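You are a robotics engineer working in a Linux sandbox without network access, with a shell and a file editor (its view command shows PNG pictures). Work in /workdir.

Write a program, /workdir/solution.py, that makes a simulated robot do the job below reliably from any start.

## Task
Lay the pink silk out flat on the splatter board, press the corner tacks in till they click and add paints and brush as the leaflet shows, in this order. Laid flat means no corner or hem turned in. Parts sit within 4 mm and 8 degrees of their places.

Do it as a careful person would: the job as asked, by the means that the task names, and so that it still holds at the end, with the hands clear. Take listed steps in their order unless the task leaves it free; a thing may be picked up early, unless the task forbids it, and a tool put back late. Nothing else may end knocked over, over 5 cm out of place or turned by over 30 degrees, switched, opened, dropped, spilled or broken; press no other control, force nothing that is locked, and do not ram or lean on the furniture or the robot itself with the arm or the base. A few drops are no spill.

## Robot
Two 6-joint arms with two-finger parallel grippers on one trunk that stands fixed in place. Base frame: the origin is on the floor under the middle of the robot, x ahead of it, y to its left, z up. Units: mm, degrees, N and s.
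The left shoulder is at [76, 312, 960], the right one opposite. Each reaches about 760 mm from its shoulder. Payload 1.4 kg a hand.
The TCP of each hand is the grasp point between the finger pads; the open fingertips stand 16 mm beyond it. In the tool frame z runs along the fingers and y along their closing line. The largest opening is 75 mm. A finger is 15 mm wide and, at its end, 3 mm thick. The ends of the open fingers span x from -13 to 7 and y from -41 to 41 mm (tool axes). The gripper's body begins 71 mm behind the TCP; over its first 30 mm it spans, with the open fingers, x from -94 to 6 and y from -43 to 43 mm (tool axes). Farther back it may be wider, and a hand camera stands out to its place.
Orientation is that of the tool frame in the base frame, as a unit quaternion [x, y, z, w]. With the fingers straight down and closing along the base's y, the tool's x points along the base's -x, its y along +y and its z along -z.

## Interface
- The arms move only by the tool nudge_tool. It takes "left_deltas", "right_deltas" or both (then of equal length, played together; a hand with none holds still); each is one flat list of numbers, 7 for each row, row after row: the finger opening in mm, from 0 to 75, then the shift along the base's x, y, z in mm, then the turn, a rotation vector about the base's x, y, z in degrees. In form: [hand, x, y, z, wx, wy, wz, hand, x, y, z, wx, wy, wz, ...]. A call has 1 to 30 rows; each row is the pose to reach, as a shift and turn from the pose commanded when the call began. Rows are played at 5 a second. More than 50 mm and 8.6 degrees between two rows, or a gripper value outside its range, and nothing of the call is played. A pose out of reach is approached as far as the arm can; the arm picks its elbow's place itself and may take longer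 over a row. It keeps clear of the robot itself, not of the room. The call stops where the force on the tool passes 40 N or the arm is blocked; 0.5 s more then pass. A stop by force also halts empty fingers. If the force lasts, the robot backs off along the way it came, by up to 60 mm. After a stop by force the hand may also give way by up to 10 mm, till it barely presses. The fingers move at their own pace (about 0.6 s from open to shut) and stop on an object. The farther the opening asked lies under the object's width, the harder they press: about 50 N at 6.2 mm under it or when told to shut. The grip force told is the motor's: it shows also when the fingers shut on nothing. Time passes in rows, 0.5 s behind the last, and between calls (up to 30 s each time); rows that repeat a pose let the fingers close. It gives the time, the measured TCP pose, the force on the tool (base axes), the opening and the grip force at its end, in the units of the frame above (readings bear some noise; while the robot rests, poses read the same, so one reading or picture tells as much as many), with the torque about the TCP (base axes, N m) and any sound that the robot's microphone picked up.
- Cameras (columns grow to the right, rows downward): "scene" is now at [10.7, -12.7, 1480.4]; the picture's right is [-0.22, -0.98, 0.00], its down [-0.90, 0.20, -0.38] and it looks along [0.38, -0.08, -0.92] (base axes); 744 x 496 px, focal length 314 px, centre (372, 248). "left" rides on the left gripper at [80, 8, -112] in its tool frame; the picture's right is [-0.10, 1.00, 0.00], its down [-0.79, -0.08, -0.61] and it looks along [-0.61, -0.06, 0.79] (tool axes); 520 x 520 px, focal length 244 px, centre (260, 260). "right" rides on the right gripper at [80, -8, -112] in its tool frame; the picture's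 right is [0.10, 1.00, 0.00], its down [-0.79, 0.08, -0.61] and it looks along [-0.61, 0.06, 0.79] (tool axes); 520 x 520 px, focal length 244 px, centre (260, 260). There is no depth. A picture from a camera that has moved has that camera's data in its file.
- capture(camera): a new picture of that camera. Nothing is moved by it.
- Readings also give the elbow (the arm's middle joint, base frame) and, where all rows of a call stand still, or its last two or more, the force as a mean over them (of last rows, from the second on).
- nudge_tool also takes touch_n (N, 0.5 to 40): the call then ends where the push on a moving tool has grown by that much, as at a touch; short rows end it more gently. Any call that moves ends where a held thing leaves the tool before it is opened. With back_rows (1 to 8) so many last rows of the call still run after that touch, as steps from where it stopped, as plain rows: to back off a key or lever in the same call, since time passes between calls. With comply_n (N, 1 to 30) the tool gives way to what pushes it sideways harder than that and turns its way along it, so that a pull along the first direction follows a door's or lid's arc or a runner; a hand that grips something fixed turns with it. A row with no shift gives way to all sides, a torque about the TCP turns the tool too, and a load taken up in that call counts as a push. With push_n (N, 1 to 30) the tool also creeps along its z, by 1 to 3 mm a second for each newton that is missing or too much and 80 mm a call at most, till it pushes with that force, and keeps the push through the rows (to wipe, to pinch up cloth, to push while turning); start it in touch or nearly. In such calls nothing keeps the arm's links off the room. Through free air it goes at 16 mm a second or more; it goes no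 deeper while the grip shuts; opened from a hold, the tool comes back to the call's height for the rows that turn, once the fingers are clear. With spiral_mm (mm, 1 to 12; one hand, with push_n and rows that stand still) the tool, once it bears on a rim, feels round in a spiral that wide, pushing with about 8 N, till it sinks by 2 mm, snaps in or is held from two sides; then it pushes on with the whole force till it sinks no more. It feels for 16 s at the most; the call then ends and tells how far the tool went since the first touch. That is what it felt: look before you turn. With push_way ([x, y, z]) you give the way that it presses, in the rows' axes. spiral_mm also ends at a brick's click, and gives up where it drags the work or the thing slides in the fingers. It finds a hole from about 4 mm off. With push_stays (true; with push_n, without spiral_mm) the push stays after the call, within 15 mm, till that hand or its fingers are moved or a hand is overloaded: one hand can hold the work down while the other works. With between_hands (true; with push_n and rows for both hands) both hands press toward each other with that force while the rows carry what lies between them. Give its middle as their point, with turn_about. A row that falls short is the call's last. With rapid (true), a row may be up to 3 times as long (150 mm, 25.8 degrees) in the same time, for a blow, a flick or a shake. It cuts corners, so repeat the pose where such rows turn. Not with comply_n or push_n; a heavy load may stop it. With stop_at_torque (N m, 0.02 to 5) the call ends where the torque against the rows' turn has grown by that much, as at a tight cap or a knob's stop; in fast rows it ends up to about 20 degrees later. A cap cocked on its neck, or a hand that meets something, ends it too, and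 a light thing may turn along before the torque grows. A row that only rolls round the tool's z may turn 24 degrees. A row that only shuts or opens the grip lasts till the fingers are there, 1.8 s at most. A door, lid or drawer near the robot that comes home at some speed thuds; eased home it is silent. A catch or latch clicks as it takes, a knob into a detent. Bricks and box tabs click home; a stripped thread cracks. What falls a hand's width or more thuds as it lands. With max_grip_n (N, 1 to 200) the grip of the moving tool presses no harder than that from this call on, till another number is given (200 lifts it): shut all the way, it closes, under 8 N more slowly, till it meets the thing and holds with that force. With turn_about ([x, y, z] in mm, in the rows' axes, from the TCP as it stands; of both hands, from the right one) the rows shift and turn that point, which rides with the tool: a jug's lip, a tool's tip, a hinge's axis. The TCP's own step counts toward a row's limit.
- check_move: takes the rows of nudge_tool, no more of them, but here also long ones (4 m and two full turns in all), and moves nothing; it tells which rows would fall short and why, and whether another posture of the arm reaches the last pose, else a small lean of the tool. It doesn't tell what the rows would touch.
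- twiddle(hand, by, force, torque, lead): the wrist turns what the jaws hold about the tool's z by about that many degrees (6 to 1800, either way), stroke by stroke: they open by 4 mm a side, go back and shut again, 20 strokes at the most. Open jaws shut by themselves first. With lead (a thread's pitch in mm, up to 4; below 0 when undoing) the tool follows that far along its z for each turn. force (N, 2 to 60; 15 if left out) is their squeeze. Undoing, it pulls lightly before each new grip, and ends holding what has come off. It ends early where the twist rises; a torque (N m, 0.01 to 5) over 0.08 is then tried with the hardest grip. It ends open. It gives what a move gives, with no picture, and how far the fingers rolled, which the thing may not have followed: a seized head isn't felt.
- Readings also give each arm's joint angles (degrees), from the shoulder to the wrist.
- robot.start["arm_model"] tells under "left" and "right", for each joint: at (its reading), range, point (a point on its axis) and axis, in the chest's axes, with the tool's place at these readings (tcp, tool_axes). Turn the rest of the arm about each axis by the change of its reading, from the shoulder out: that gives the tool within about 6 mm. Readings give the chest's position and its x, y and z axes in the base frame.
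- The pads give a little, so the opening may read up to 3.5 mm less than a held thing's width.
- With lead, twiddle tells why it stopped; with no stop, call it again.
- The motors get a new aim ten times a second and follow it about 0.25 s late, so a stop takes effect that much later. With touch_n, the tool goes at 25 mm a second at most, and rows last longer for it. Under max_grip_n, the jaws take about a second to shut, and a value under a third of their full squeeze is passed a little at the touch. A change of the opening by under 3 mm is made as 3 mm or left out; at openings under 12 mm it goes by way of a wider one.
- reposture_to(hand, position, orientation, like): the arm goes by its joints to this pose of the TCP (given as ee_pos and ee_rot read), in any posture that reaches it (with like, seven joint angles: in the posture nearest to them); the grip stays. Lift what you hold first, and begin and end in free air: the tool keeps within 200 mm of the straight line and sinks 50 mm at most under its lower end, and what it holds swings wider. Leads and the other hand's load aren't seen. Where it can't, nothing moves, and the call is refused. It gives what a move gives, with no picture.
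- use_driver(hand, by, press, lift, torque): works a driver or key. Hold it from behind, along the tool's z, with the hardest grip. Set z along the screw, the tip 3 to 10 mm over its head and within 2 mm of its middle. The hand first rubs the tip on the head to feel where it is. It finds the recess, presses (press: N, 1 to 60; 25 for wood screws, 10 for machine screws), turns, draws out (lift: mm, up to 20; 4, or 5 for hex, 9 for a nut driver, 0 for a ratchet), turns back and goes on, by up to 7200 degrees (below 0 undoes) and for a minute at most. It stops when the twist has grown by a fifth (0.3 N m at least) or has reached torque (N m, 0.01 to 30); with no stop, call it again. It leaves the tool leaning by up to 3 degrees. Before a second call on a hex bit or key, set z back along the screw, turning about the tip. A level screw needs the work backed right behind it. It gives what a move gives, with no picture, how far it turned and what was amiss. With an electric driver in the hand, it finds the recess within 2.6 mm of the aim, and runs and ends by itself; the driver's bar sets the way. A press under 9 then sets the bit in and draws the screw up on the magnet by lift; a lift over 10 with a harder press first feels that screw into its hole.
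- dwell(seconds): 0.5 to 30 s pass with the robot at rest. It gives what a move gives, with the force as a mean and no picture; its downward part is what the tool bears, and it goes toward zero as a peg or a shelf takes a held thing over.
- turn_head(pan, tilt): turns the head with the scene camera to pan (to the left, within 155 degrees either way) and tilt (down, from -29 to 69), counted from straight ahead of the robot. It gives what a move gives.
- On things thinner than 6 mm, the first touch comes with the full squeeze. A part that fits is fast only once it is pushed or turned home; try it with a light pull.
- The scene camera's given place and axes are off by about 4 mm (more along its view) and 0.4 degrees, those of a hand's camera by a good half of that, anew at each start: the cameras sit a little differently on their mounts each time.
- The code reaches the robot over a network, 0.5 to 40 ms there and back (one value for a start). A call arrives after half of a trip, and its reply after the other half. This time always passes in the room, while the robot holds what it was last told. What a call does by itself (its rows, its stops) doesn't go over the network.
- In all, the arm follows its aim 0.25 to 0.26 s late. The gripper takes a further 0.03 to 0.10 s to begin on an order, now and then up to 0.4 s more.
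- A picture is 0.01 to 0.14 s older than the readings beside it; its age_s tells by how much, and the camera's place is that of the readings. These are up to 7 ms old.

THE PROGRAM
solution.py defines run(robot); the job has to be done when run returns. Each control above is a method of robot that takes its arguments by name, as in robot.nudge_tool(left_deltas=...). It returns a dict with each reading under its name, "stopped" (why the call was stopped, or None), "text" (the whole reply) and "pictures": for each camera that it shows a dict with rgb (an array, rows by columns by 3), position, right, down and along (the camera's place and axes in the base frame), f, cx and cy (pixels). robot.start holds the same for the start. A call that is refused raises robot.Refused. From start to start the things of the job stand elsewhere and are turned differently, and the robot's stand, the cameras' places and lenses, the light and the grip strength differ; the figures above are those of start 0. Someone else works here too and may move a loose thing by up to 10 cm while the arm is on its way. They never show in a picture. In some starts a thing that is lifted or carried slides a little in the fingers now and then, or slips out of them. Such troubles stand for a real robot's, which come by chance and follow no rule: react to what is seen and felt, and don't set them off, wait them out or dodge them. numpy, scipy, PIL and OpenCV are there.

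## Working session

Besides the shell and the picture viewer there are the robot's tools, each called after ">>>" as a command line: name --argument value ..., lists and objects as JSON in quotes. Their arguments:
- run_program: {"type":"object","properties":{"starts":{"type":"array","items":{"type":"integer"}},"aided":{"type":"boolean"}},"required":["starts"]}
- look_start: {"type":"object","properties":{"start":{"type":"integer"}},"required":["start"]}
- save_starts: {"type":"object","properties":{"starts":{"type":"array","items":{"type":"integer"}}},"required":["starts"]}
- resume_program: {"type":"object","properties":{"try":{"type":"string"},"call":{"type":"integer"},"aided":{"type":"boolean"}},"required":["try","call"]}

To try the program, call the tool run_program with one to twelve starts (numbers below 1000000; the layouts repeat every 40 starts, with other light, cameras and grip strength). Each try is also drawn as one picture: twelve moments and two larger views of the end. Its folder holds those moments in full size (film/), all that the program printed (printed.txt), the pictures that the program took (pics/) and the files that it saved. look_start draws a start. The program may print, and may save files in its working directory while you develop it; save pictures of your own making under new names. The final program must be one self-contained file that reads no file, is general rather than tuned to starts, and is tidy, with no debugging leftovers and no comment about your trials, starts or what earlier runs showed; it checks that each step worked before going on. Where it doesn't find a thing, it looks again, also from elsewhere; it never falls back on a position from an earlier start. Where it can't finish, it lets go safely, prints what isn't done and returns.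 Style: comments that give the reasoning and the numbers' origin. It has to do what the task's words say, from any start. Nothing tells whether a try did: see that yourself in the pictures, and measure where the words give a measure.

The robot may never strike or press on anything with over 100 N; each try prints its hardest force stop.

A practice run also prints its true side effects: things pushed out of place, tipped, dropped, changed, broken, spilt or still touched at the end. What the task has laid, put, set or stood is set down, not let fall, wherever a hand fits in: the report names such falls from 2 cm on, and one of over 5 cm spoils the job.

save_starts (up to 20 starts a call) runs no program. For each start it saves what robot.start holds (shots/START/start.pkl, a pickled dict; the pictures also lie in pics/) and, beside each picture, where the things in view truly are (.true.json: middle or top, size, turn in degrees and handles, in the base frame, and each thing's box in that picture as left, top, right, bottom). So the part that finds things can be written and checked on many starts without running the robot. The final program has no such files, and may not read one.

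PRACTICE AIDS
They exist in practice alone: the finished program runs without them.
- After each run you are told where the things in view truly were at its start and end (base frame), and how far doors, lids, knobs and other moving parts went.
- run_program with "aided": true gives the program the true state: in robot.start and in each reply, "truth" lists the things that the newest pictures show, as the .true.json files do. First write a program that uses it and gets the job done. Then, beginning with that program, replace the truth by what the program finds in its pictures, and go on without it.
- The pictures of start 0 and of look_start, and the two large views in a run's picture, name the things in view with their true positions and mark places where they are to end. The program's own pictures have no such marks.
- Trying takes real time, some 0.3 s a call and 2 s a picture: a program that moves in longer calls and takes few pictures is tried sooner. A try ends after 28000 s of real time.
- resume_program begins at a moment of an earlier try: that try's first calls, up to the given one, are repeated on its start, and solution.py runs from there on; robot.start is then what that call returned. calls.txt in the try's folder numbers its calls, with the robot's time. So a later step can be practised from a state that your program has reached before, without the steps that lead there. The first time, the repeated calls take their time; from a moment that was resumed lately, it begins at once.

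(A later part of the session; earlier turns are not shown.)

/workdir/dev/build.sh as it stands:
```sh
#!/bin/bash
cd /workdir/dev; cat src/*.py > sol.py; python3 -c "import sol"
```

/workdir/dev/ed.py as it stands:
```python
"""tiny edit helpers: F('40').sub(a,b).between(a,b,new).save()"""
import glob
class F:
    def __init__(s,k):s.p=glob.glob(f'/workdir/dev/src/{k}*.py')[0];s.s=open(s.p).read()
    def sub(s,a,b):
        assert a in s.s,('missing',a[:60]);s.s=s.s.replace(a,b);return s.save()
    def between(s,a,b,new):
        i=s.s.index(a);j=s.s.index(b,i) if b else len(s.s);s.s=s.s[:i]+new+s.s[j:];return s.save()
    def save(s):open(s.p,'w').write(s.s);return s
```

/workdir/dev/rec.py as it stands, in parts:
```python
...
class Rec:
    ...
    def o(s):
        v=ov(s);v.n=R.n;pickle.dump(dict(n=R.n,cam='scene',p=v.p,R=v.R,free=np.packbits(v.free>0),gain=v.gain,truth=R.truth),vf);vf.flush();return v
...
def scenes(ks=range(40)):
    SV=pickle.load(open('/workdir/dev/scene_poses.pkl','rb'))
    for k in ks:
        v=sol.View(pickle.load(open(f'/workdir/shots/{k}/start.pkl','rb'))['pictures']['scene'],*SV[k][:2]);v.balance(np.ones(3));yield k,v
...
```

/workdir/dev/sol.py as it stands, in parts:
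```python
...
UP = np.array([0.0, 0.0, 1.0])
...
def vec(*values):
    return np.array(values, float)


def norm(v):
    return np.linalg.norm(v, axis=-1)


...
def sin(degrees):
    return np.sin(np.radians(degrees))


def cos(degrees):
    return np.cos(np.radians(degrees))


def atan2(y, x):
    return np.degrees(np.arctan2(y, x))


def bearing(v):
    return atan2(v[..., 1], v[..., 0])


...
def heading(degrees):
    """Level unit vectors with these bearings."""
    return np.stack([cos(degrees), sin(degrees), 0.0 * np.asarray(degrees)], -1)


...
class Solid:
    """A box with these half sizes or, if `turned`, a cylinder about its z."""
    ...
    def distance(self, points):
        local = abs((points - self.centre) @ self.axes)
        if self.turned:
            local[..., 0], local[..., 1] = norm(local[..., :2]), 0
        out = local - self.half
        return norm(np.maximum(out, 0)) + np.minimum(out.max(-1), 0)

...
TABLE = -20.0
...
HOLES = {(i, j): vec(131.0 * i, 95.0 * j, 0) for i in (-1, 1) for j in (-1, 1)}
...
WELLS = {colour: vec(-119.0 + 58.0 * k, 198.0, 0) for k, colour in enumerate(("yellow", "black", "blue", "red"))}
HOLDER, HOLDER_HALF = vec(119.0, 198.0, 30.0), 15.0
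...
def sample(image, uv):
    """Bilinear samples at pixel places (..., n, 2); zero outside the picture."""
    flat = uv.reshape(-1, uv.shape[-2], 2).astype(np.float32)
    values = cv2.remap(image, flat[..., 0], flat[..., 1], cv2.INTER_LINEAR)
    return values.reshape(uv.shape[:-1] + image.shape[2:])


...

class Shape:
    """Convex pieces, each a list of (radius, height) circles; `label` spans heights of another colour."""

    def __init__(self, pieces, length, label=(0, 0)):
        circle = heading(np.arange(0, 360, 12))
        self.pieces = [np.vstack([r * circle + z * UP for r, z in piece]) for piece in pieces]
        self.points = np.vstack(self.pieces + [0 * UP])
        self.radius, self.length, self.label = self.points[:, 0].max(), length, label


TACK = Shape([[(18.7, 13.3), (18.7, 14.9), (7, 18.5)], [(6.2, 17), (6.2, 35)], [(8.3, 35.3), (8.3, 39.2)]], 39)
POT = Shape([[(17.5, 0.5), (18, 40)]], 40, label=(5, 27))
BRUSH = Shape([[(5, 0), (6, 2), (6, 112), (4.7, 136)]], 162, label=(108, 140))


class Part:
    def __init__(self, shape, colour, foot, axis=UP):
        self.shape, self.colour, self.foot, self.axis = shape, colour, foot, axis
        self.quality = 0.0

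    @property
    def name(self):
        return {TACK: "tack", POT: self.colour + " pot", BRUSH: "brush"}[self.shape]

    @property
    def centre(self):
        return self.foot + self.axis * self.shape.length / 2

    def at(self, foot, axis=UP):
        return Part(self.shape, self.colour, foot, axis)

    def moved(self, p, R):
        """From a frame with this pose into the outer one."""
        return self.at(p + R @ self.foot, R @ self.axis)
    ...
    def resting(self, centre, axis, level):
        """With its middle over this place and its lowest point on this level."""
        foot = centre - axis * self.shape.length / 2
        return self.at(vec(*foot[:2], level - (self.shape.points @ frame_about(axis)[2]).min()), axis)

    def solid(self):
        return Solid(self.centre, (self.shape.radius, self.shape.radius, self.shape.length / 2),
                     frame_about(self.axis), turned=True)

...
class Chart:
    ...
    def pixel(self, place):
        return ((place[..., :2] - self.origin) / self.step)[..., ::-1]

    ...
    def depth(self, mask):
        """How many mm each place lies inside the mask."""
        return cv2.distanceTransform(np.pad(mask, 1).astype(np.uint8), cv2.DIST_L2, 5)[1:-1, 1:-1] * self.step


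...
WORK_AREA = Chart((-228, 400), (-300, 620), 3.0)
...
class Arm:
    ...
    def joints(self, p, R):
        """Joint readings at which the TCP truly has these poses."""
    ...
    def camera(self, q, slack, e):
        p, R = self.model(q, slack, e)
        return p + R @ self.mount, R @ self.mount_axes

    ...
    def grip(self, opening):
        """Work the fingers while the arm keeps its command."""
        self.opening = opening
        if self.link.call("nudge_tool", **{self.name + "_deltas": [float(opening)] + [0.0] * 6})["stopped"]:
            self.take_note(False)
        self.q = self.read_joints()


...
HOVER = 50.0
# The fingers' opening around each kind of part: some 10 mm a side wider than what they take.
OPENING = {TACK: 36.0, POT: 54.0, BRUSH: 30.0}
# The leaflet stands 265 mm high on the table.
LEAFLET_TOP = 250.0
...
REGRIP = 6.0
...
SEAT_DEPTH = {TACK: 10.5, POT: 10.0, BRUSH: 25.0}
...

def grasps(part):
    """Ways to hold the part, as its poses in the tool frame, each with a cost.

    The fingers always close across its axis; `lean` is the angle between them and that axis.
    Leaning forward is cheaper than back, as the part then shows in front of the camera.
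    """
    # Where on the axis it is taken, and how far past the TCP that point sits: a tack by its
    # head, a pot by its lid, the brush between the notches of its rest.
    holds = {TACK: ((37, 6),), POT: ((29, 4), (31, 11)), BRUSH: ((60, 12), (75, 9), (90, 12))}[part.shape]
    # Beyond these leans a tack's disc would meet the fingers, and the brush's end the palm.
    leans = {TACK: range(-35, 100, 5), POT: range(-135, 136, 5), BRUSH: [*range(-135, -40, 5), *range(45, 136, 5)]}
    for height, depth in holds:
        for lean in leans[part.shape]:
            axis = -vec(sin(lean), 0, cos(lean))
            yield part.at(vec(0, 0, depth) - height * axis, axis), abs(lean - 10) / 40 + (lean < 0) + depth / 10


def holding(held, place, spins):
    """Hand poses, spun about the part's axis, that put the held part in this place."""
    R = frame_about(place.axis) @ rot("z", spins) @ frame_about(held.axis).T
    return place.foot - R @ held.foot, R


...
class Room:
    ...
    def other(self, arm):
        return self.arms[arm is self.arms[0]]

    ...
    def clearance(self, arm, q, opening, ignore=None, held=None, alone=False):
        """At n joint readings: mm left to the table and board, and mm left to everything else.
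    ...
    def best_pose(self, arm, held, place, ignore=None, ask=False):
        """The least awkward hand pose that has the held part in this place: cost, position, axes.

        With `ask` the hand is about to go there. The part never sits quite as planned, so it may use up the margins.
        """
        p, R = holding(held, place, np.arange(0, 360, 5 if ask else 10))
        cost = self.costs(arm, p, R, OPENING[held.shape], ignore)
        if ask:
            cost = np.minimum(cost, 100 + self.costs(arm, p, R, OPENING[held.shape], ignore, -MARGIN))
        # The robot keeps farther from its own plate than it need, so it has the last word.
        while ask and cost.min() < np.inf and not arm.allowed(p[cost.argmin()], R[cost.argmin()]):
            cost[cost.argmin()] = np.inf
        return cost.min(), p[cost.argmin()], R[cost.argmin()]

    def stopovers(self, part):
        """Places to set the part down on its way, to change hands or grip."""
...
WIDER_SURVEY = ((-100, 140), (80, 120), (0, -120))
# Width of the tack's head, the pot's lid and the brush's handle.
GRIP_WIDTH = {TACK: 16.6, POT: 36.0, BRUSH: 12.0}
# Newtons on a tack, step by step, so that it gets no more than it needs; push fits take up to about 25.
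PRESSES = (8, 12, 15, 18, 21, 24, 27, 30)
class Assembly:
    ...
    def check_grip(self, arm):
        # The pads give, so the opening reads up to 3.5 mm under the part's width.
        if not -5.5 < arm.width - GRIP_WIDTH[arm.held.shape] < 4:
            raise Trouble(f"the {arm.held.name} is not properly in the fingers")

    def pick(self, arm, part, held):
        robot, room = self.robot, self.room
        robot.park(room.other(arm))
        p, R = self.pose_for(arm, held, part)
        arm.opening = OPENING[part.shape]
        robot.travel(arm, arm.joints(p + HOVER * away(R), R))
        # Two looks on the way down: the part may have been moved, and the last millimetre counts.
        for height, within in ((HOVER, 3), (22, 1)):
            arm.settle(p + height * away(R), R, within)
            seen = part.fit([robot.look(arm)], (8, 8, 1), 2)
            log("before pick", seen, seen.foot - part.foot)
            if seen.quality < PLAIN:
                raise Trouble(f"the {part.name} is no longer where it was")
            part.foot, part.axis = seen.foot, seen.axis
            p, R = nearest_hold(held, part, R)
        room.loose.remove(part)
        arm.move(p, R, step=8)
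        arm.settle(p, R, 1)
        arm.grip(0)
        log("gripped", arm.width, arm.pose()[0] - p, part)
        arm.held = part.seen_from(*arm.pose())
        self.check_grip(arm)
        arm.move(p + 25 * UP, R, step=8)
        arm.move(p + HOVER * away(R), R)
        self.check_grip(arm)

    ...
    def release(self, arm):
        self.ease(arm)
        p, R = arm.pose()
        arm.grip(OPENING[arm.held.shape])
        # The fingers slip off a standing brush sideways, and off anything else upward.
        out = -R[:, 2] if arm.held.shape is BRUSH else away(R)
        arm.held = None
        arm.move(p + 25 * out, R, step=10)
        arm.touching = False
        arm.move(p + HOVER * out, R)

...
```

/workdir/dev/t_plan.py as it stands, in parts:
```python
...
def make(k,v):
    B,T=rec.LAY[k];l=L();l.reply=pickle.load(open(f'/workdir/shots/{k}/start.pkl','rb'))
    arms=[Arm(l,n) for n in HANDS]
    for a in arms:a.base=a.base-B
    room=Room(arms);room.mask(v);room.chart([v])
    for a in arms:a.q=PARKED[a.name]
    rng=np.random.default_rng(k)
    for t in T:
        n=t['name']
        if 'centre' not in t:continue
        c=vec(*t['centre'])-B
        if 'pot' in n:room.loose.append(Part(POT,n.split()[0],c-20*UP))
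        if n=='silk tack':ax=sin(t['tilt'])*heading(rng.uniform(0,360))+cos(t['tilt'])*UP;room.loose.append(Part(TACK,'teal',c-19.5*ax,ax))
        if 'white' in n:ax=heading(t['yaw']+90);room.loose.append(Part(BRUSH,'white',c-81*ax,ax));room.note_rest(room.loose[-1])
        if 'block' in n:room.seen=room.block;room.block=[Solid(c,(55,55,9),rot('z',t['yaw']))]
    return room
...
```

```bash
cd /workdir/dev; sed -i "s/heading(rng.uniform(0,360))/heading(-89 if t['tilt']>90 else 92 if c[1]<275 else 175)/" t_plan.py; cat > /tmp/b.py <<'E'
import sys;sys.path.insert(0,'/workdir/dev')
from t_plan import *
import cProfile,pstats
for k,v in rec.scenes([3,38]):
    room=make(k,v);room.to_leaflet=np.float32(Solid((400,40,0),(215,210,500)).distance(WORK_AREA.points))
    part,=room.loose=[p for p in room.loose if p.shape is BRUSH]
    room.placed=[Part(POT,c,w-10*UP) for c,w in WELLS.items()]+[Part(TACK,'teal',h-11*UP) for h in HOLES.values()]
    X=WORK_AREA.points;room.bare=WORK_AREA.depth((X[...,2]<0)&(X[...,0]>-212)&(X[...,1]<525)&(room.to_leaflet>0)&(np.min([o.distance(X+5*UP) for o in room.block+room.rest+[p.solid() for p in room.loose]],0)>5))
    goal=part.at(HOLDER-25*UP);a=room.arms[0]
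    def f(place,arm=a):return [(int(atan2(-h.axis[0],-h.axis[2])),int(round(abs(h.foot[0]/h.axis[0]))),round(c)) for h,_ in grasps(part) for c in [room.best_pose(arm,h,place,part)[0]] if c<np.inf]
    print(k,'take',f(part));print(' goal',f(goal));print(' goalR',f(goal,room.arms[1]))
    for s in room.stopovers(part):print('  ',s.centre,bearing(s.axis).round(),f(s),f(s.at(s.foot+2.5*UP,s.axis))[:0])
E
python3 /tmp/b.py | cut -c1-520
```

```text
3 take [(95, 60, 7), (100, 60, 7), (105, 60, 7), (110, 60, 8), (115, 60, 8), (119, 60, 9), (125, 60, 12), (130, 60, 13), (135, 60, 14), (100, 75, 16), (105, 75, 18), (110, 75, 21), (115, 75, 24), (119, 75, 28), (125, 75, 30), (105, 90, 8), (110, 90, 8), (115, 90, 8), (119, 90, 9), (125, 90, 9), (130, 90, 10), (135, 90, 14)]
 goal [(-75, 60, 6), (-70, 60, 5), (-65, 60, 4), (-59, 60, 4), (-55, 60, 4), (-50, 60, 4), (-45, 60, 3), (45, 60, 1), (50, 60, 1), (55, 60, 1), (59, 60, 2), (65, 60, 2), (70, 60, 2), (75, 60, 2), (-75, 75, 6), (-70, 75, 4), (-65, 75, 4), (-59, 75, 4), (-55, 75, 3), (-50, 75, 3), (-45, 75, 3), (45, 75, 1), (50, 75, 1), (55, 75, 1), (59, 75, 1), (65, 75, 1), (70, 75, 1), (75, 75, 2), (80, 75, 2), (-75, 90, 5), (-70, 90, 4), (-65, 90, 4), (-59, 90, 3), (-55, 90, 3), (-50, 90, 3), (-45, 90, 3), (45, 90, 1), (50, 90, 1)
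 goalR [(59, 60, 4), (65, 60, 2), (70, 60, 3), (65, 75, 2), (70, 75, 1), (75, 75, 2), (65, 90, 1), (70, 90, 1), (75, 90, 1), (80, 90, 2)]
   [261. 387. -14.] 0.0 [] []
   [261. 387. -14.] 45.0 [] []
   [261. 387. -14.] 90.0 [] []
   [261. 387. -14.] 135.0 [] []
   [261. 387. -14.] 180.0 [] []
   [261. 387. -14.] -135.0 [] []
   [261. 387. -14.] -90.0 [] []
   [261. 387. -14.] -45.0 [] []
   [195. 363. -14.] 0.0 [] []
   [195. 363. -14.] 45.0 [] []
   [195. 363. -14.] 90.0 [] []
   [195. 363. -14.] 135.0 [] []
   [195. 363. -14.] 180.0 [] []
   [195. 363. -14.] -135.0 [] []
   [195. 363. -14.] -90.0 [] []
   [195. 363. -14.] -45.0 [] []
   [126. 339. -14.] 0.0 [] []
   [126. 339. -14.] 45.0 [] []
   [126. 339. -14.] 90.0 [] []
   [126. 339. -14.] 135.0 [] []
   [126. 339. -14.] 180.0 [] []
   [126. 339. -14.] -135.0 [] []
   [126. 339. -14.] -90.0 [] []
   [126. 339. -14.] -45.0 [] []
   [ 54. 330. -14.] 0.0 [(90, 60, 3), (95, 60, 3), (100, 60, 4), (95, 90, 7)] []
   [ 54. 330. -14.] 45.0 [(85, 60, 7), (90, 60, 3), (95, 60, 4), (95, 90, 4)] []
   [ 54. 330. -14.] 135.0 [(-90, 90, 4), (-85, 90, 4)] []
   [ 54. 330. -14.] 180.0 [(-85, 90, 4)] []
   [ 54. 330. -14.] -135.0 [(-85, 60, 6), (-90, 90, 4), (-85, 90, 4)] []
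   [ 54. 330. -14.] -45.0 [(90, 60, 4), (95, 60, 4), (95, 90, 4)] []
   [312. 339. -14.] 45.0 [] []
   [312. 339. -14.] 135.0 [] []
   [312. 339. -14.] -135.0 [] []
   [312. 339. -14.] -45.0 [] []
   [312. 435. -14.] 45.0 [] []
   [312. 435. -14.] 135.0 [] []
   [312. 435. -14.] -135.0 [] []
   [312. 435. -14.] -45.0 [] []
   [222. 447. -14.] 0.0 [] []
   [222. 447. -14.] 45.0 [] []
   [222. 447. -14.] 135.0 [] []
   [222. 447. -14.] 180.0 [] []
   [222. 447. -14.] -135.0 [] []
   [222. 447. -14.] -45.0 [] []
   [-138. -228.  -14.] 45.0 [] []
   [-138. -228.  -14.] 135.0 [] []
   [-138. -228.  -14.] -135.0 [] []
   [-138. -228.  -14.] -45.0 [] []
38 take [(95, 60, 7), (100, 60, 7), (105, 60, 7), (110, 60, 8), (115, 60, 8), (119, 60, 9), (125, 60, 12), (130, 60, 13), (135, 60, 14), (95, 75, 18), (100, 75, 16), (105, 75, 19), (110, 75, 21), (115, 75, 25), (119, 75, 28), (125, 75, 30), (100, 90, 8), (105, 90, 8), (110, 90, 8), (115, 90, 8), (119, 90, 9), (125, 90, 9), (130, 90, 13), (135, 90, 14)]
 goal [(-70, 60, 14), (-65, 60, 7), (-59, 60, 9), (-45, 60, 7), (45, 60, 1), (50, 60, 1), (55, 60, 1), (59, 60, 1), (65, 60, 1), (70, 60, 2), (75, 60, 2), (-70, 75, 8), (-65, 75, 5), (-45, 75, 7), (45, 75, 1), (50, 75, 1), (55, 75, 1), (59, 75, 1), (65, 75, 1), (70, 75, 1), (75, 75, 1), (80, 75, 2), (-70, 90, 7), (-65, 90, 5), (-45, 90, 6), (45, 90, 1), (50, 90, 1), (55, 90, 1), (59, 90, 1), (65, 90, 1), (70, 90, 1), (75, 90, 1), (80, 90, 1), (85, 90, 2), (90, 90, 3)]
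 goalR [(45, 60, 4), (50, 60, 2), (55, 60, 2), (59, 60, 2), (65, 60, 2), (70, 60, 3), (50, 75, 1), (55, 75, 1), (59, 75, 1), (65, 75, 1), (70, 75, 1), (75, 75, 2), (50, 90, 1), (55, 90, 1), (59, 90, 1), (65, 90, 1), (70, 90, 1), (75, 90, 1), (80, 90, 2), (90, 90, 8)]
   [270. 381. -14.] 0.0 [] []
   [270. 381. -14.] 45.0 [] []
   [270. 381. -14.] 90.0 [] []
   [270. 381. -14.] 135.0 [] []
   [270. 381. -14.] 180.0 [] []
   [270. 381. -14.] -135.0 [] []
   [270. 381. -14.] -90.0 [] []
   [270. 381. -14.] -45.0 [] []
   [204. 351. -14.] 0.0 [] []
   [204. 351. -14.] 45.0 [] []
   [204. 351. -14.] 90.0 [] []
   [204. 351. -14.] 135.0 [] []
   [204. 351. -14.] 180.0 [] []
   [204. 351. -14.] -135.0 [] []
   [204. 351. -14.] -90.0 [] []
   [204. 351. -14.] -45.0 [] []
   [135. 336. -14.] 0.0 [] []
   [135. 336. -14.] 45.0 [] []
   [135. 336. -14.] 90.0 [] []
   [135. 336. -14.] 135.0 [] []
   [135. 336. -14.] 180.0 [] []
   [135. 336. -14.] -135.0 [] []
   [135. 336. -14.] -90.0 [] []
   [135. 336. -14.] -45.0 [] []
   [ 45. 333. -14.] 45.0 [(-95, 60, 7), (-90, 60, 7), (85, 60, 5), (90, 60, 3), (95, 60, 4), (95, 90, 4)] []
   [ 45. 333. -14.] 135.0 [(-85, 90, 4)] []
   [ 45. 333. -14.] -135.0 [(-85, 60, 5), (-90, 90, 4), (-85, 90, 4), (85, 90, 8), (90, 90, 9)] []
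   [ 45. 333. -14.] -45.0 [(90, 60, 4), (95, 60, 4), (95, 90, 5)] []
   [312. 438. -14.] 45.0 [] []
   [312. 438. -14.] 135.0 [] []
   [312. 438. -14.] -135.0 [] []
   [312. 438. -14.] -45.0 [] []
   [231. 441. -14.] 45.0 [] []
   [231. 441. -14.] 135.0 [] []
   [231. 441. -14.] -135.0 [] []
   [231. 441. -14.] -45.0 [] []
   [318. 330. -14.] 45.0 [] []
   [318. 330. -14.] 135.0 [] []
   [318. 330. -14.] -135.0 [] []
   [318. 330. -14.] -45.0 [] []
   [-138. -228.  -14.] 45.0 [] []
   [-138. -228.  -14.] 135.0 [] []
   [-138. -228.  -14.] -135.0 [] []
   [-138. -228.  -14.] -45.0 [] []
```

```bash
cd /workdir/dev; python3 - <<'E'
from ed import F
F('50').between('''    def stopovers''','''    def viewpoints''','''    def stopovers(self, part):
        """Places to set the part down on its way, to change hands or grip."""
        spots = WORK_AREA.points[::4, ::4].reshape(-1, 3)
        # With its fingers straight down, a hand reaches the table from about 200 to 490 mm off its arm's base.
        spots = spots[np.min([abs(norm((spots - arm.base)[:, :2]) - 345) for arm in self.arms], 0) < 145]

        def roomiest(axis, count):
            place = part.resting(0 * UP, axis, TABLE)
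            along = np.linspace(-0.5, 0.5, 9)
            points = spots[:, None] + np.outer(along * part.shape.length, axis)
            free = np.min([sample(self.bare, WORK_AREA.pixel(points))] +
                          [other.solid().distance(points + 20 * UP) for other in self.loose], 0) - part.shape.radius
            # Its middle needs room for the fingers, its ends only for themselves.
            free = np.where(free.min(1) > 5, (free + 60 * abs(along)).min(1), 0)
            for _ in range(count):
                if free.max() > 12:
                    spot = spots[free.argmax()]
                    free[norm(spots - spot) < 70] = 0
                    yield place.at(place.foot + (*spot[:2], 0), axis)

        if part.shape is POT:
            return list(roomiest(UP, 8))
        if part.shape is BRUSH:
            return [place for way in range(0, 360, 30) for place in roomiest(heading(way), 2)]
        # A tack stands safely in an empty hole; one that has fallen over may have to be leant first.
        holes = [part.at(hole - SEAT_DEPTH[TACK] * UP) for hole in HOLES.values()
                 if all(norm(hole - other.centre) > 45 for other in self.loose + self.placed)]
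        return holes + [place for way in range(0, 360, 60) if part.axis[2] < 0.5
                        for place in roomiest(sin(35) * heading(way) + cos(35) * UP, 3)]

    def plan(self, part, goal):
        """The least awkward way to get the part to the goal: its cost, and part, arm, grasp and end of its first leg."""
        arms, holds, handy = zip(*[(arm, held, cost / 2) for arm in self.arms for held, cost in grasps(part)])

        def rate(place, so_far, lift=0.0):
            place = place.at(place.foot + lift * UP, place.axis)
            return np.array([cost + self.best_pose(arm, held, place, part)[0] if cost < np.inf else cost
                             for arm, held, cost in zip(arms, holds, so_far)])

        take, put = rate(part, handy), rate(goal, handy)
        options = [(take + put, goal)]
        for stop in self.stopovers(part) if (take + put).min() > 3 * REGRIP else []:
            # Leaning fingers meet the table just before the thin brush does, which is near enough to let it go.
            first = rate(stop, take, 2.5 * (part.shape is BRUSH))
            if first.min() < np.inf:
                # Where the goal is still out of reach from there, a further stopover may lead on.
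                options.append((first + REGRIP + min(rate(stop, put).min(), 200), stop))
        costs, place = min(options, key=lambda option: option[0].min())
        return costs.min(), part, arms[costs.argmin()], holds[costs.argmin()], place

''')
E
./build.sh; echo 3 38 22 33 14 0 6 30 20 23 | xargs -P 2 -n 5 python3 t_plan.py | sort -n
```

```text
0 10s  |tea r45(5) |tea l40(7) |tea r45(6) |tea l20(5) |red l25(4) |yel l10(4) |blu l30(4) |bla l40(5) |whi l95(25) l85
3 9s  |tea r45(5) |tea l20(3) |tea l40(5) |tea l40(5) |red l20(4) |yel l15(4) |bla l35(5) |blu l35(5) |whi l100(26) l85
6 12s  |tea r45(5) |tea l15(3) |tea l50(9) |tea l30(4) |red l10(4) |blu l10(4) |bla l10(4) |yel l50(9) |whi l90(24) l85
14 11s  |tea r50(6) |tea l35(6) |tea l45(5) |tea l10(3) |bla l10(4) |blu l10(4) |red l25(4) |yel l55(7) |whi l110(27) l85
20 12s  |tea l0(14) r45 |tea l20(3) |tea l45(5) |tea l10(3) |blu l10(4) |bla l10(4) |yel l25(5) |red l40(6) |whi l110(27) l85
22 8s  |tea l50(9) |tea r55(8) |tea XXXX |tea l10(3) |yel l10(4) |blu l10(3) |bla l10(4) |red l20(4) |whi l90(14)
23 12s  |tea l0(14) r45 |tea l20(3) |tea l45(4) |tea l20(3) |blu l10(3) |red l20(4) |yel l45(7) |bla l30(5) |whi l110(27) l85
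30 12s  |tea r40(6) |tea r40(8) |tea r45(4) |tea l35(4) |bla l10(4) |blu l10(4) |red l30(6) |yel l35(6) |whi l90(24) l85
33 9s  |tea r45(6) |tea l20(6) |tea l40(8) |tea l10(4) |bla l10(3) |blu l5(4) |red l15(4) |yel l0(5) |whi l85(13)
38 10s  |tea r40(5) |tea l35(8) |tea l50(5) |tea l25(3) |red l25(5) |blu l15(4) |bla l15(4) |yel l55(8) |whi l95(25) l85
```

```bash
cd /workdir/dev; python3 - <<'E'
from ed import F
F('30').between('''class Shape:''','''class Part:''','''class Shape:
    """Convex pieces, each a list of (radius, height) circles; `label` spans heights of another colour.

    The fingers always close across the axis. Each hold gives the height at which they do, how far past the TCP
    that point sits, the width there, the angles that they may make with the axis, and how poor a hold it is.
    """

    def __init__(self, pieces, length, holds, label=(0, 0)):
        circle = heading(np.arange(0, 360, 12))
        self.pieces = [np.vstack([r * circle + z * UP for r, z in piece]) for piece in pieces]
        self.points = np.vstack(self.pieces + [0 * UP])
        self.radius, self.length, self.holds, self.label = self.points[:, 0].max(), length, holds, label


ANY_LEAN = range(-135, 136, 5)
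# A tack is held by its head, at angles that keep its disc off the fingers; by the disc only to set it up.
TACK = Shape([[(18.7, 13.3), (18.7, 14.9), (7, 18.5)], [(6.2, 17), (6.2, 35)], [(8.3, 35.3), (8.3, 39.2)]], 39,
             [(37, 6, 16.6, range(-35, 116, 5), 0), (14, 9, 37.4, ANY_LEAN[::2], 15)])
POT = Shape([[(17.5, 0.5), (18, 40)]], 40, [(29, 4, 36, ANY_LEAN, 0), (31, 11, 36, ANY_LEAN, 0.7)], label=(5, 27))
# The brush is held between the notches of its rest, at angles that keep its ends off the palm.
BRUSH = Shape([[(5, 0), (6, 2), (6, 112), (4.7, 136)]], 162,
              [(height, 12, 12, [lean for lean in ANY_LEAN if abs(lean) > 40], 0) for height in (60, 75, 90)],
              label=(108, 140))


''').sub('''    def at(self, foot, axis=UP):''','''    @property
    def girth(self):
        """For a part in the tool frame: its width between the fingers."""
        return min(self.shape.holds, key=lambda hold: norm(self.foot + hold[0] * self.axis - hold[1] * UP))[2]

    def at(self, foot, axis=UP):''')
F('50').between('''def grasps(part):''','''def holding(''','''def grasps(part):
    """Ways to hold the part, as its poses in the tool frame, each with a cost.

    Leaning forward is cheaper than back, as the part then shows in front of the camera.
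    """
    for height, depth, _, leans, cost in part.shape.holds:
        for lean in leans:
            axis = -vec(sin(lean), 0, cos(lean))
            yield part.at(depth * UP - height * axis, axis), cost + abs(lean - 10) / 40 + (lean < 0)


''').between('''# The fingers' opening around''','''# The leaflet stands''','''# The fingers open this much wider than what they take.
GAPE = 19.0
''').sub('OPENING[held.shape]','held.girth + GAPE')
F('70').sub('''# Width of the tack's head, the pot's lid and the brush's handle.
GRIP_WIDTH = {TACK: 16.6, POT: 36.0, BRUSH: 12.0}
''','').sub('GRIP_WIDTH[arm.held.shape]','arm.held.girth').sub('OPENING[part.shape]','held.girth + GAPE').sub('OPENING[arm.held.shape]','arm.held.girth + GAPE')
E
./build.sh; echo 22 14 7 | xargs -P 2 -n 2 python3 t_plan.py | sort -n
```

```text
7 10s  |tea r50(4) |tea r25(5) |tea r40(5) |tea l55(6) |bla l10(4) |blu l10(3) |red l25(4) |yel l50(6) |whi l85(10)
14 11s  |tea r50(5) |tea l35(5) |tea l45(4) |tea l10(3) |bla l10(3) |blu l10(3) |red l25(4) |yel l55(6) |whi l110(26) l85
22 9s  |tea l50(9) |tea r55(7) |tea XXXX |tea l10(2) |yel l10(3) |blu l10(3) |bla l10(4) |red l20(4) |whi l90(13)
```

```bash
cd /workdir/dev; cat > /tmp/b.py <<'E'
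import sys;sys.path.insert(0,'/workdir/dev')
from t_plan import *
for k,v in rec.scenes([22]):
    room=make(k,v);room.to_leaflet=np.float32(Solid((400,40,0),(215,210,500)).distance(WORK_AREA.points))
    part,=[p for p in room.loose if p.axis[2]<-.2];room.loose=[p for p in room.loose if p.shape is not TACK or p is part]
    X=WORK_AREA.points;room.bare=WORK_AREA.depth((X[...,2]<0)&(X[...,0]>-212)&(X[...,1]<525)&(room.to_leaflet>0)&(np.min([o.distance(X+5*UP) for o in room.block+room.rest+[p.solid() for p in room.loose]],0)>5))
    goal=part.at(HOLES[-1,1]-10.5*UP);a=room.arms[0]
    def f(place,arm=a):return [(int(atan2(-h.axis[0],-h.axis[2])),int(h.girth),round(c)) for h,_ in grasps(part) for c in [room.best_pose(arm,h,place,part)[0]] if c<np.inf]
    print(k,'take',f(part),f(part,room.arms[1]));print(' goal',f(goal))
    for s in room.stopovers(part)[:8]:print('  ',s.centre,bearing(s.axis).round(),f(s))
    print(room.plan(part,goal)[0],room.seen[0].centre,room.seen[0].half)
    for h,_ in grasps(part):
        l=round(atan2(-h.axis[0],-h.axis[2]))
        if abs(l) in(95,105,115):
            p,R=holding(h,part,np.arange(0,360,10));i=(-R[:,2,2]).argmax();q=a.joints(p[i:i+1],R[i:i+1]);print(l,h.girth,q,room.clearance(a,q,h.girth+GAPE,part))
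E
python3 /tmp/b.py | cut -c1-400
```

```text
22 take [(-115, 37, 18), (-105, 37, 11), (-95, 37, 10), (-85, 37, 10), (95, 37, 5), (105, 37, 4), (115, 37, 4), (125, 37, 5), (135, 37, 5)] [(-85, 37, 17), (-75, 37, 9)]
 goal [(-35, 16, 2), (-29, 16, 2), (-25, 16, 2), (-20, 16, 1), (-14, 16, 1), (-10, 16, 1), (-5, 16, 1), (0, 16, 1), (5, 16, 1), (10, 16, 1), (14, 16, 1), (20, 16, 1), (25, 16, 1), (29, 16, 1), (35, 16, 1), (40, 16, 1), (45, 16, 2), (50, 16, 2), (55, 16, 2), (59, 16, 3)]
   [-131.  -95.    9.] 0.0 [(-35, 16, 2), (-29, 16, 2), (-25, 16, 2), (-20, 16, 2), (-14, 16, 2), (-10, 16, 2), (-5, 16, 2), (0, 16, 2), (5, 16, 2), (10, 16, 1), (14, 16, 1), (20, 16, 1), (25, 16, 1), (29, 16, 1), (35, 16, 1), (40, 16, 1), (45, 16, 1), (50, 16, 1), (55, 16, 1), (59, 16, 1)]
   [-131.   95.    9.] 0.0 [(-35, 16, 2), (-29, 16, 2), (-25, 16, 2), (-20, 16, 1), (-14, 16, 1), (-10, 16, 1), (-5, 16, 1), (0, 16, 1), (5, 16, 1), (10, 16, 1), (14, 16, 1), (20, 16, 1), (25, 16, 1), (29, 16, 1), (35, 16, 1), (40, 16, 1), (45, 16, 2), (50, 16, 2), (55, 16, 2), (59, 16, 3)]
   [131. -95.   9.] 0.0 [(50, 16, 2), (55, 16, 3)]
   [131.  95.   9.] 0.0 [(-35, 16, 4), (-29, 16, 6), (-25, 16, 10), (25, 16, 24), (29, 16, 4), (35, 16, 2), (40, 16, 2), (45, 16, 1), (50, 16, 1), (55, 16, 3)]
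   [-132. -228.   -4.] 0.0 [(50, 16, 3), (55, 16, 2), (59, 16, 1), (65, 16, 1), (70, 16, 1), (75, 16, 2), (80, 16, 2), (85, 16, 4)]
   [ -60. -228.   -4.] 0.0 [(65, 16, 1), (70, 16, 1), (75, 16, 1), (80, 16, 1), (85, 16, 1), (90, 16, 3)]
   [  12. -228.   -4.] 0.0 []
   [-132. -228.   -4.] 60.0 [(-35, 16, 3), (-29, 16, 3), (-25, 16, 2), (-20, 16, 2), (-14, 16, 2), (-10, 16, 2), (-5, 16, 3), (0, 16, 3), (5, 16, 5), (14, 16, 2), (20, 16, 2), (25, 16, 1), (29, 16, 1), (35, 16, 1), (40, 16, 2), (45, 16, 2), (50, 16, 3), (55, 16, 19), (59, 16, 17)]
inf [-112.5  339.   -20. ] [54.  55.5 18. ]
95 16.6 [[-33.8  38.7 115.6  35.6  14.6 -54.2]] (array([-12.3]), array([28.5]))
105 16.6 [[-29.7  32.9 121.8  29.    6.8 -59.4]] (array([-8.4]), array([29.8]))
115 16.6 [[-24.8  28.3 126.9  23.5  -2.  -64.5]] (array([-7.4]), array([30.6]))
-115 37.4 [[ -3.7  22.5 133.8  23.2  -2.1  94.4]] (array([8.8]), array([1.3]))
-105 37.4 [[-10.1  22.3 131.9  26.9   7.9 100.9]] (array([8.4]), array([2.8]))
-95 37.4 [[-16.3  24.2 128.7  32.2  17.2 107.9]] (array([7.8]), array([3.6]))
95 37.4 [[-30.8  35.  118.9  35.4  15.2 -57.3]] (array([5.4]), array([8.2]))
105 37.4 [[-26.3  29.2 124.3  29.7   7.  -62.8]] (array([8.]), array([8.9]))
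115 37.4 [[-21.1  24.8 128.7  25.3  -2.1 -68.3]] (array([8.9]), array([9.9]))
```

```bash
cd /workdir/dev; python3 - <<'E'
from ed import F
F('50').sub('''    def stopovers(self, part):
        """Places to set the part down on its way, to change hands or grip."""''','''    def stopovers(self, part, arm):
        """Places where this arm could set the part down on its way, to change hands or grip."""''').sub('''spots[np.min([abs(norm((spots - arm.base)[:, :2]) - 345) for arm in self.arms], 0) < 145]''','''spots[abs(norm((spots - arm.base)[:, :2]) - 345) < 145]''').sub('self.stopovers(part) if','self.stopovers(part, arms[take.argmin()]) if')
E
./build.sh; sed -i 's/room.stopovers(part)\[:8\]/room.stopovers(part,a)[4:12]/; /for h,_ in grasps(part):$/,$d' /tmp/b.py; python3 /tmp/b.py | cut -c1-300 | tail -9
```

```text
   [  0. 336.  -4.] 0.0 [(-35, 16, 5), (-29, 16, 6), (20, 16, 6), (25, 16, 3), (29, 16, 3), (35, 16, 2), (40, 16, 2), (45, 16, 2), (50, 16, 2), (55, 16, 2), (59, 16, 2), (65, 16, 2), (70, 16, 2), (75, 16, 2), (80, 16, 3), (85, 16, 21), (25, 37, 9), (35, 37, 4), (45, 37, 3), (55, 37, 3), (65, 37, 3),
   [ 96. 348.  -4.] 0.0 [(40, 16, 3), (45, 16, 2), (50, 16, 2), (55, 16, 2), (59, 16, 2), (65, 16, 2), (70, 16, 2), (75, 16, 2), (80, 16, 2), (85, 16, 7), (45, 37, 4), (55, 37, 7), (65, 37, 27)]
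   [-72. 444.  -4.] 0.0 [(-35, 16, 6), (-29, 16, 6), (-25, 16, 5), (-20, 16, 5), (-14, 16, 6), (-10, 16, 6), (10, 16, 4), (14, 16, 3), (20, 16, 2), (25, 16, 2), (29, 16, 2), (35, 16, 2), (40, 16, 2), (45, 16, 2), (50, 16, 2), (55, 16, 2), (59, 16, 2), (65, 16, 2), (70, 16, 2), (75, 16, 2), (80, 16, 
   [  0. 336.  -4.] 60.0 [(-35, 16, 3), (-29, 16, 3), (-25, 16, 3), (-20, 16, 3), (-14, 16, 4), (-10, 16, 4), (-5, 16, 5), (0, 16, 7), (5, 16, 8), (10, 16, 4), (14, 16, 3), (20, 16, 2), (25, 16, 2), (29, 16, 2), (35, 16, 2), (40, 16, 2), (45, 16, 1), (50, 16, 2), (55, 16, 2), (59, 16, 2), (65, 16, 2
   [ 96. 348.  -4.] 60.0 [(-35, 16, 5), (-29, 16, 5), (-25, 16, 6), (25, 16, 4), (29, 16, 3), (35, 16, 3), (40, 16, 3), (45, 16, 3), (50, 16, 3), (55, 16, 3), (59, 16, 3), (65, 16, 3), (70, 16, 3), (75, 16, 3), (80, 16, 3), (85, 16, 5), (-45, 37, 7), (-35, 37, 6), (-25, 37, 8), (35, 37, 10), (45, 37
   [-72. 444.  -4.] 60.0 [(-35, 16, 3), (-29, 16, 3), (-25, 16, 4), (-20, 16, 4), (-14, 16, 4), (-10, 16, 4), (-5, 16, 5), (0, 16, 7), (5, 16, 8), (10, 16, 5), (14, 16, 4), (20, 16, 4), (25, 16, 3), (29, 16, 3), (35, 16, 3), (40, 16, 3), (45, 16, 2), (50, 16, 2), (55, 16, 2), (59, 16, 2), (65, 16, 2
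   [  0. 336.  -4.] 120.0 [(-35, 16, 2), (-29, 16, 2), (-25, 16, 2), (-20, 16, 2), (-14, 16, 2), (-10, 16, 2), (-5, 16, 2), (0, 16, 2), (5, 16, 2), (10, 16, 2), (14, 16, 2), (20, 16, 2), (25, 16, 2), (29, 16, 2), (35, 16, 3), (40, 16, 3), (45, 16, 3), (50, 16, 3), (55, 16, 3), (59, 16, 3), (65, 16, 
   [ 96. 348.  -4.] 120.0 [(-35, 16, 3), (-29, 16, 2), (-25, 16, 2), (-20, 16, 2), (-14, 16, 2), (-10, 16, 2), (-5, 16, 2), (0, 16, 2), (5, 16, 3), (10, 16, 3), (14, 16, 4), (20, 16, 6), (25, 16, 6), (29, 16, 5), (35, 16, 5), (40, 16, 5), (45, 16, 4), (50, 16, 4), (55, 16, 4), (59, 16, 4), (65, 16, 
inf [-112.5  339.   -20. ] [54.  55.5 18. ]
```

```bash
cd /workdir; python3 - <<'E'
import sys;sys.path.insert(0,'dev')
from ed import F
F('50').sub('''        # A tack stands safely in an empty hole; one that has fallen over may have to be leant first.
''','''        # A tack stands safely in an empty hole. One that has fallen over may first have to be
        # raised to 55 degrees, from where it tips back onto its pin.
''').sub("roomiest(sin(35) * heading(way) + cos(35) * UP, 3)","roomiest(sin(55) * heading(way) + cos(55) * UP, 3)")
E
dev/build.sh; (cd dev; python3 t_plan.py 22); ls runs; dev/o '01[01]*' 330 40 | cut -c1-330 | head -70
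```

```text
22 10s  |tea l50(9) |tea r55(7) |tea l95(28) l50 |tea l10(2) |yel l10(3) |blu l10(3) |bla l10(4) |red l20(4) |whi l90(13)
002_start1
004_start0
005_start13
005_start2
005_start35
006_start22
006_start27
007_start1
008_start1
009_start1
009_start9
010_start1
011_start1
011_start41
011_start81
012_start136
012_start16
012_start176
012_start216
012_start56
012_start96
013_start3
014_start3
015_start1
015_start20
015_start8
016_start0
016_start20
016_start26
016_start8
017_start0
017_start22
017_start26
017_start33
017_start5
017_start8
== 010_start1
[34 51s] [1.8 -0. 1.6] [-1.1 -0.2 6.8]
[36 54s] 1.7
[43 64s] dragged [] [[10, -143, 0], [71, -186, -20], [-163, -115, 0], [-56, 87, 2]] 0.6
[43 64s] bis -77.43
[49 73s] [2.7 -2.2 2.4] [-1.3 1.4 5. ]
[51 75s] 1.9
[51 75s] bis 17.58
[58 83s] [-0.4 -0. 1.5] [-1.2 -0.9 7.5]
[60 85s] 1.5
[64 87s] up [([-92.1, 86.3, 82.6]), 1.9, [2.3, -1.7, 0. ])), ([-93.4, -85.9, 79.9]), 1.5, [2.2, 1.8, -1. ]))] [[-9, -68, 1], [57, -138, 0], [-115, -89, 62], [-112, 105, 83]] 0.44
[68 90s] hang [([-30.1, 93.5, 258.6]), 1.9, [-0.5, 0.1, -0.4])), ([-29.4, -96.3, 256.9]), 1.5, [-0.9, 1.2, -1.9]))] [[-25, 111, 77], [30, -109, 69], [-37, -91, 234], [-45, 110, 246]] 0.17
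[72 92s] far [([131.5, 99.1, 254.7]), 1.9, [-1.8, 0.2, -0.1])), ([133.4, -99.3, 254.5]), 1.5, [-2.9, 0.4, -0.5]))] [[123, 98, 81], [185, -103, 70], [131, -90, 230], [120, 113, 237]] 0.15
[78 96s] mid [([33.6, 100.9, 153. ]), 1.9, [2.5, -3.9, 0.3])), ([31.9, -98.5, 149.2]), 1.5, [0.5, 0.9, 0.4]))] [[80, 110, 0], [128, -102, 1], [24, -102, 121], [15, 116, 141]] 0.35
[83 99s] low [([-76.3, 93.3, 34. ]), 1.9, [-0.5, -1.7, 0.3])), ([-79.1, -96.8, 31.2]), 1.5, [0.7, 2.5, 0.7]))] [[79, 108, 0], [130, -103, 0], [-99, -104, 10], [-96, 113, 34]] 0.75
[87 100s] low [([-89. , 94.7, 23.1]), 1.9, [-0.3, -2.6, 0.9])), ([-87. , -95. , 22.9]), 1.5, [-2.2, 1.8, 0.9]))] [[79, 108, 0], [124, -101, 0], [-109, -103, 4], [-108, 114, 25]] 0.76
[91 100s] low [([-95. , 93.3, 21.8]), 1.9, [1.5, -5. , 0.1])), ([-97.4, -98.1, 20.4]), 1.5, [1.9, 5.6, -0.6]))] [[79, 110, 0], [114, -102, 0], [-119, -105, 1], [-115, 112, 23]] 0.76
[95 101s] low [([-99.2, 94.5, 20.7]), 1.9, [1.8, -9.2, -0.5])), ([-99.2, -98.7, 19.5]), 1.5, [-1.3, 6.1, 2.6]))] [[80, 111, 0], [113, -103, 0], [-121, -105, 0], [-119, 114, 22]] 0.77
[100 103s] open [([-101.4, 112.3, 18. ]), 36.1, [0.5, -4. , 2.7])), ([-93.9, -121.9, 19.3]), 35.5, [-0.4, 1. , 5.6]))] [[73, 131, 0], [115, -108, 0], [-121, -122, 1], [-101, 118, 4]] 0.82
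[104 104s] off [([-116.2, 145.2, 58.6]), 35.9, [0.2, -0.4, -1.2])), ([-111. , -129. , 64.6]), 35.5, [1.4, 0.5, -1.3]))] [[73, 131, 0], [115, -108, 0], [-129, -125, 1], [-108, 119, 1]] 0.86
[107 112s] end [] [[73, 131, 0], [115, -108, 0], [-129, -125, 1], [-108, 119, 1]] 0.86
== 011_start1
[0 0s] /workdir/runs/011_start1 ['stopped', 'text', 't', 'chest position', 'chest axes', 'head pan, tilt', 'truth', 'pictures', 'arm_model']
[36 52s] [-1.3 -0.2 1.9] [-1.6 -0.1 6.6]
[38 55s] 1.7
[45 66s] dragged [] [[17, -126, 1], [71, -184, -20], [-156, -95, 0], [-43, 108, 9]] 0.61 40.0
[52 77s] [-0.5 0.6 2.2] [0.2 1.8 5.7]
[54 83s] 2.7
[61 92s] [0.4 0.2 1.6] [-0.9 -1.3 9. ]
[63 95s] 1.7
[66 95s] pinched [([-27.4, 80.4, 20.7]), 2.7, [1. , 1.2, -0.8])), ([-122.3, -92.1, 18.8]), 1.7, [-0.6, -0.3, 0. ]))] [[19, -115, 0], [44, -179, -20], [-140, -99, 19], [-20, 95, 28]] 0.56 37.0
[71 99s] hang [([-10.6, 101.7, 225.6]), 2.5, [1.6, -1.2, 1.5])), ([-10.8, -101.8, 226. ]), 1.7, [0.5, 0.7, 0.7]))] [[-43, 71, 40], [-3, -118, 37], [-15, -117, 215], [-13, 118, 225]] 0.15 239.0
[75 101s] far [([148.4, 103.7, 222.3]), 2.5, [-1.6, 1. , 1.4])), ([146.8, -101.7, 222.5]), 1.7, [-2.8, -0.5, 0.1]))] [[135, 88, 38], [169, -116, 38], [146, -115, 212], [149, 120, 222]] 0.19 231.0
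[81 105s] mid [([48.8, 103.1, 109.2]), 2.5, [1. , -0. , -0.6])), ([51.1, -101.8, 108.7]), 1.7, [0.7, 0.1, -1.1]))] [[135, 106, 7], [135, -109, 0], [47, -116, 97], [48, 119, 107]] 0.49 120.0
[84 107s] low [] [[118, 122, 0], [121, -101, 0], [-60, -116, 5], [-51, 119, 10]] 0.74 28.0
[88 108s] low [([-74.2, 102.2, 5.6]), 2.7, [1.7, -0.4, -0.8])), ([-75.9, -102.9, 4.9]), 1.7, [1.7, 0.4, -1.3]))] [[93, 122, 0], [112, -107, 0], [-81, -107, 3], [-77, 119, 8]] 0.76 28.0
[92 111s] open [] [[89, 123, 0], [121, -117, 0], [-105, -116, 1], [-69, 116, 11]] 0.8 27.0
[96 112s] off [([-72.9, 99.8, 50.2]), 41.4, [0.6, 0.2, -0.1])), ([-75.5, -101. , 49.9]), 41.6, [0.4, 0.5, -0.3]))] [[89, 123, 0], [122, -117, 0], [-113, -115, 1], [-69, 116, 11]] 0.8 27.0
[101 124s] slide [0. 0. 0.] (0, 12) 0 [0.4 11.5 -0. ] 1.11 [-0.1 -0.8 4.7] [-0.8 -1.2 1.3]
[104 125s] slid [([2. , 12.3, 33.3]), 74.7, [3.1, 1.2, -1.5]))] [[83, 128, 0], [122, -107, 0], [-117, -103, 0], [-67, 125, 11]] 0.78 30.0
[112 131s] slide [0. 0. 0.] (12, 0) 0 [9.9 -0.9 -0.4] 0.87 [2.1 0.6 5. ] [-3. -0.2 2.7]
[115 132s] slid [([8.9, -1.4, 29.7]), 74.7, [0.1, -1.1, -1.7]))] [[86, 127, 0], [130, -108, 0], [-115, -102, 3], [-68, 129, 10]] 0.81 29.0
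[121 138s] slide [0. 0. 0.] (0, -12) 0 [0.8 -10.8 0.1] 1.66 [-2.2 -1.4 3.3] [1. 1.1 0.5]
[124 138s] slid [([5.6, -8.3, 34.3]), 74.7, [1.7, 0.8, -1.1]))] [[94, 126, 0], [132, -114, 0], [-113, -110, 2], [-71, 124, 10]] 0.83 27.0
[131 144s] slide [0. 0. 0.] (-12, 0) 0 [-9.7 -0. 0.5] 2.01 [0.4 -0.2 4.5] [3.4 2. 1.2]
[134 145s] slid [([-6.3, 0.3, 32.6]), 74.7, [-0.1, -0.2, -1.8]))] [[98, 122, 0], [120, -120, 0], [-121, -106, 1], [-71, 124, 10]] 0.82 27.0
[142 152s] slide [0. 0. 0.] (0, 0) 6 [-0. -1.2 -0.5] 1.13 [-1.3 -0.5 2.8] [-1.5 -0.2 1.2]
[145 153s] slid [([2.5, 0.3, 32.1]), 74.7, [-0.5, -0.4, -1.4]))] [[98, 122, 0], [125, -120, 0], [-119, -108, 2], [-71, 124, 10]] 0.81 27.0
[149 157s] slide [0. 0. 0.] (0, 0) -6 [1.7 0. -0. ] 1.43 [0.5 0.5 4.4] [-1.1 -1.2 1.8]
[152 158s] slid [([3.4, -1.1, 31. ]), 74.7, [-1.1, -1. , -0.3]))] [[103, 122, 0], [123, -121, 0], [-121, -106, 2], [-68, 126, 10]] 0.81 27.0
[160 166s] slide [-95. -95. 0.] (-10, -10) 0 [-7. -7.6 0.3] 1.65 [-0.2 0.4 3.9] [1.8 0.7 -0.4]
[163 167s] slid [([-97.9, -100.4, 33. ]), 0.0, [-0. , -0.1, -1.6]))] [[101, 121, 0], [123, -122, 0], [-124, -112, 2], [-71, 121, 9]] 0.83 27.0
[171 175s] slide [-95. 95. 0.] (-10, 10) 0 [-9.4 9.1 -1. ] 0.28 [-0.9 -0.2 1. ] [-0.2 -0.5 0.2]
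[174 176s] slid [([-102. , 105. , 30.8]), 0.0, [-0.8, -1.5, -0.6]))] [[101, 121, 0], [123, -122, 0], [-124, -112, 2], [-65, 123, 7]] 0.83 27.0
[181 183s] slide [95. -95. 0.] (10, -10) 0 [9.4 -9.2 -2.8] 1.77 [0.2 -0.5 1.3] [-3.1 0.1 1.4]
[184 184s] slid [([108.4, -102.5, 30.5]), 0.0, [-0.4, 0.3, -1. ]))] [[103, 119, 0], [124, -125, 0], [-123, -113, 1], [-65, 122, 7]] 0.85 26.0
[191 192s] slide [95. 95. 0.] (10, 10) 0 [10.1 10.2 -2.6] 2.36 [0.4 0.1 0.9] [-2.7 -2.6 1.6]
[194 192s] slid [([105.6, 106. , 30.6]), 0.0, [-0.2, -0.4, -1.4]))] [[106, 119, 0], [124, -125, 0], [-123, -113, 1], [-65, 122, 7]] 0.85 25.0
[196 197s] end [] [[106, 119, 0], [124, -125, 0], [-123, -113, 1], [-65, 122, 7]] 0.85 25.0
== 011_start41
[0 0s] /workdir/runs/011_start41 ['stopped', 'text', 't', 'chest position', 'chest axes', 'head pan, tilt', 'truth', 'pictures', 'arm_model']
[36 52s] [-0.4 -0. 2.1] [-0.7 -0.1 7.1]
[38 54s] 1.8
[45 65s] dragged [] [[45, -115, 0], [76, -143, 27], [-150, -103, 0], [-33, 107, 0]] 0.58 43.0
[52 76s] [1.6 -0.6 3. ] [-0.3 -0.4 3.3]
[54 78s] 0.0
[58 85s] [0.1 -0.5 2.3] [-1. -0.2 8.4]
[60 88s] 1.8
[63 88s] pinched [([-17.9, 81.4, 16.5]), 0.0, [-0.4, 0.1, -1.3])), ([-113.6, -100.7, 19.7]), 1.8, [-0.3, 0.4, -2.2]))] [[42, -116, 0], [49, -192, -20], [-121, -113, 18], [-37, 105, 1]] 0.63 38.0
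[68 92s] hang [([-11. , 102.3, 227.2]), 0.0, [0.9, 0.1, -0.1])), ([-12.2, -102. , 225.8]), 1.8, [1.9, 1.5, -0.3]))] [[43, -115, 0], [41, -130, 46], [-10, -115, 223], [-44, -120, 28]] 0.19 239.0
```

```bash
cd /workdir; dev/o 011_start81 300 | grep -v "slide" | sed -E 's/\[\(.*\)\)\]//' | cut -c1-150; python3 dev/pic.py a 011_start81 4 0.75 45 64-66 69-71 86-88 92-96 196
```

```text
== 011_start81
[0 0s] /workdir/runs/011_start81 ['stopped', 'text', 't', 'chest position', 'chest axes', 'head pan, tilt', 'truth', 'pictures', 'arm_model']
[36 52s] [-0. -0.5 1.6] [-2. 0.3 6.7]
[38 54s] 1.7
[45 66s] dragged [] [[54, -112, 0], [83, -168, -3], [-138, -97, 0], [-31, 108, 9]] 0.59 29.0
[52 77s] [2.3 -0.6 2.1] [-1. 1.2 6.1]
[54 83s] 0.0
[59 91s] [0.1 -0.3 1.4] [-1.4 0.7 8.9]
[61 94s] 1.9
[64 94s] pinched  [[50, -110, 0], [69, -177, -15], [-111, -109, 31], [-36, 110, 1]] 0.62 38.0
[69 98s] hang  [[52, -109, 0], [7, -130, 40], [-21, -119, 224], [-54, -125, 40]] 0.19 238.0
[73 100s] far  [[81, -64, 0], [217, -91, 48], [141, -113, 215], [105, -112, 29]] 0.13 231.0
[79 103s] mid  [[81, -64, 0], [187, -78, -5], [38, -111, 98], [86, -81, 4]] 0.21 123.0
[82 106s] low [] [[80, -65, 0], [123, -73, 24], [-65, -115, 5], [82, -81, 3]] 0.29 50.0
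[86 107s] low  [[80, -65, 0], [74, -189, 1], [-91, -115, 0], [80, -81, 2]] 0.4 48.0
[90 110s] open [] [[80, -65, 0], [76, -183, -20], [-98, -114, 2], [80, -81, 2]] 0.42 47.0
[94 111s] off  [[80, -65, 0], [77, -185, -20], [-127, -80, 3], [80, -81, 2]] 0.46 47.0
[106 126s] slid  [[80, -65, 0], [70, -182, -20], [-128, -73, 1], [80, -81, 2]] 0.47 43.0
[117 134s] slid  [[80, -65, 0], [69, -182, -20], [-128, -73, 1], [80, -81, 2]] 0.47 43.0
[128 141s] slid  [[80, -65, 0], [72, -186, -20], [-128, -78, 2], [80, -81, 2]] 0.47 43.0
[139 149s] slid  [[80, -65, 0], [72, -186, -20], [-131, -83, 2], [80, -81, 2]] 0.48 44.0
[149 156s] slid  [[80, -65, 0], [72, -186, -20], [-130, -83, 2], [80, -81, 2]] 0.47 44.0
[159 162s] slid  [[80, -65, 0], [72, -186, -20], [-131, -86, 2], [80, -81, 2]] 0.48 44.0
[168 170s] slid  [[80, -65, 0], [67, -188, -20], [-137, -89, 3], [81, -84, 1]] 0.49 43.0
[179 179s] slid  [[80, -65, 0], [67, -188, -20], [-137, -89, 3], [81, -84, 1]] 0.49 43.0
[187 186s] slid  [[84, -68, 0], [74, -190, -20], [-134, -87, 4], [99, -88, 3]] 0.5 40.0
[198 195s] slid  [[87, -65, 0], [76, -186, -20], [-134, -88, 5], [106, -87, 2]] 0.51 37.0
[200 200s] end [] [[87, -65, 0], [76, -186, -20], [-134, -88, 5], [106, -87, 2]] 0.51 37.0
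```

```bash
cd /workdir; python3 dev/pic.py a 011_start1 4 0.72 45 64-66 69-71 86-88 92-96 196 run=012_start176 30-60
```

```text
(no output)
```

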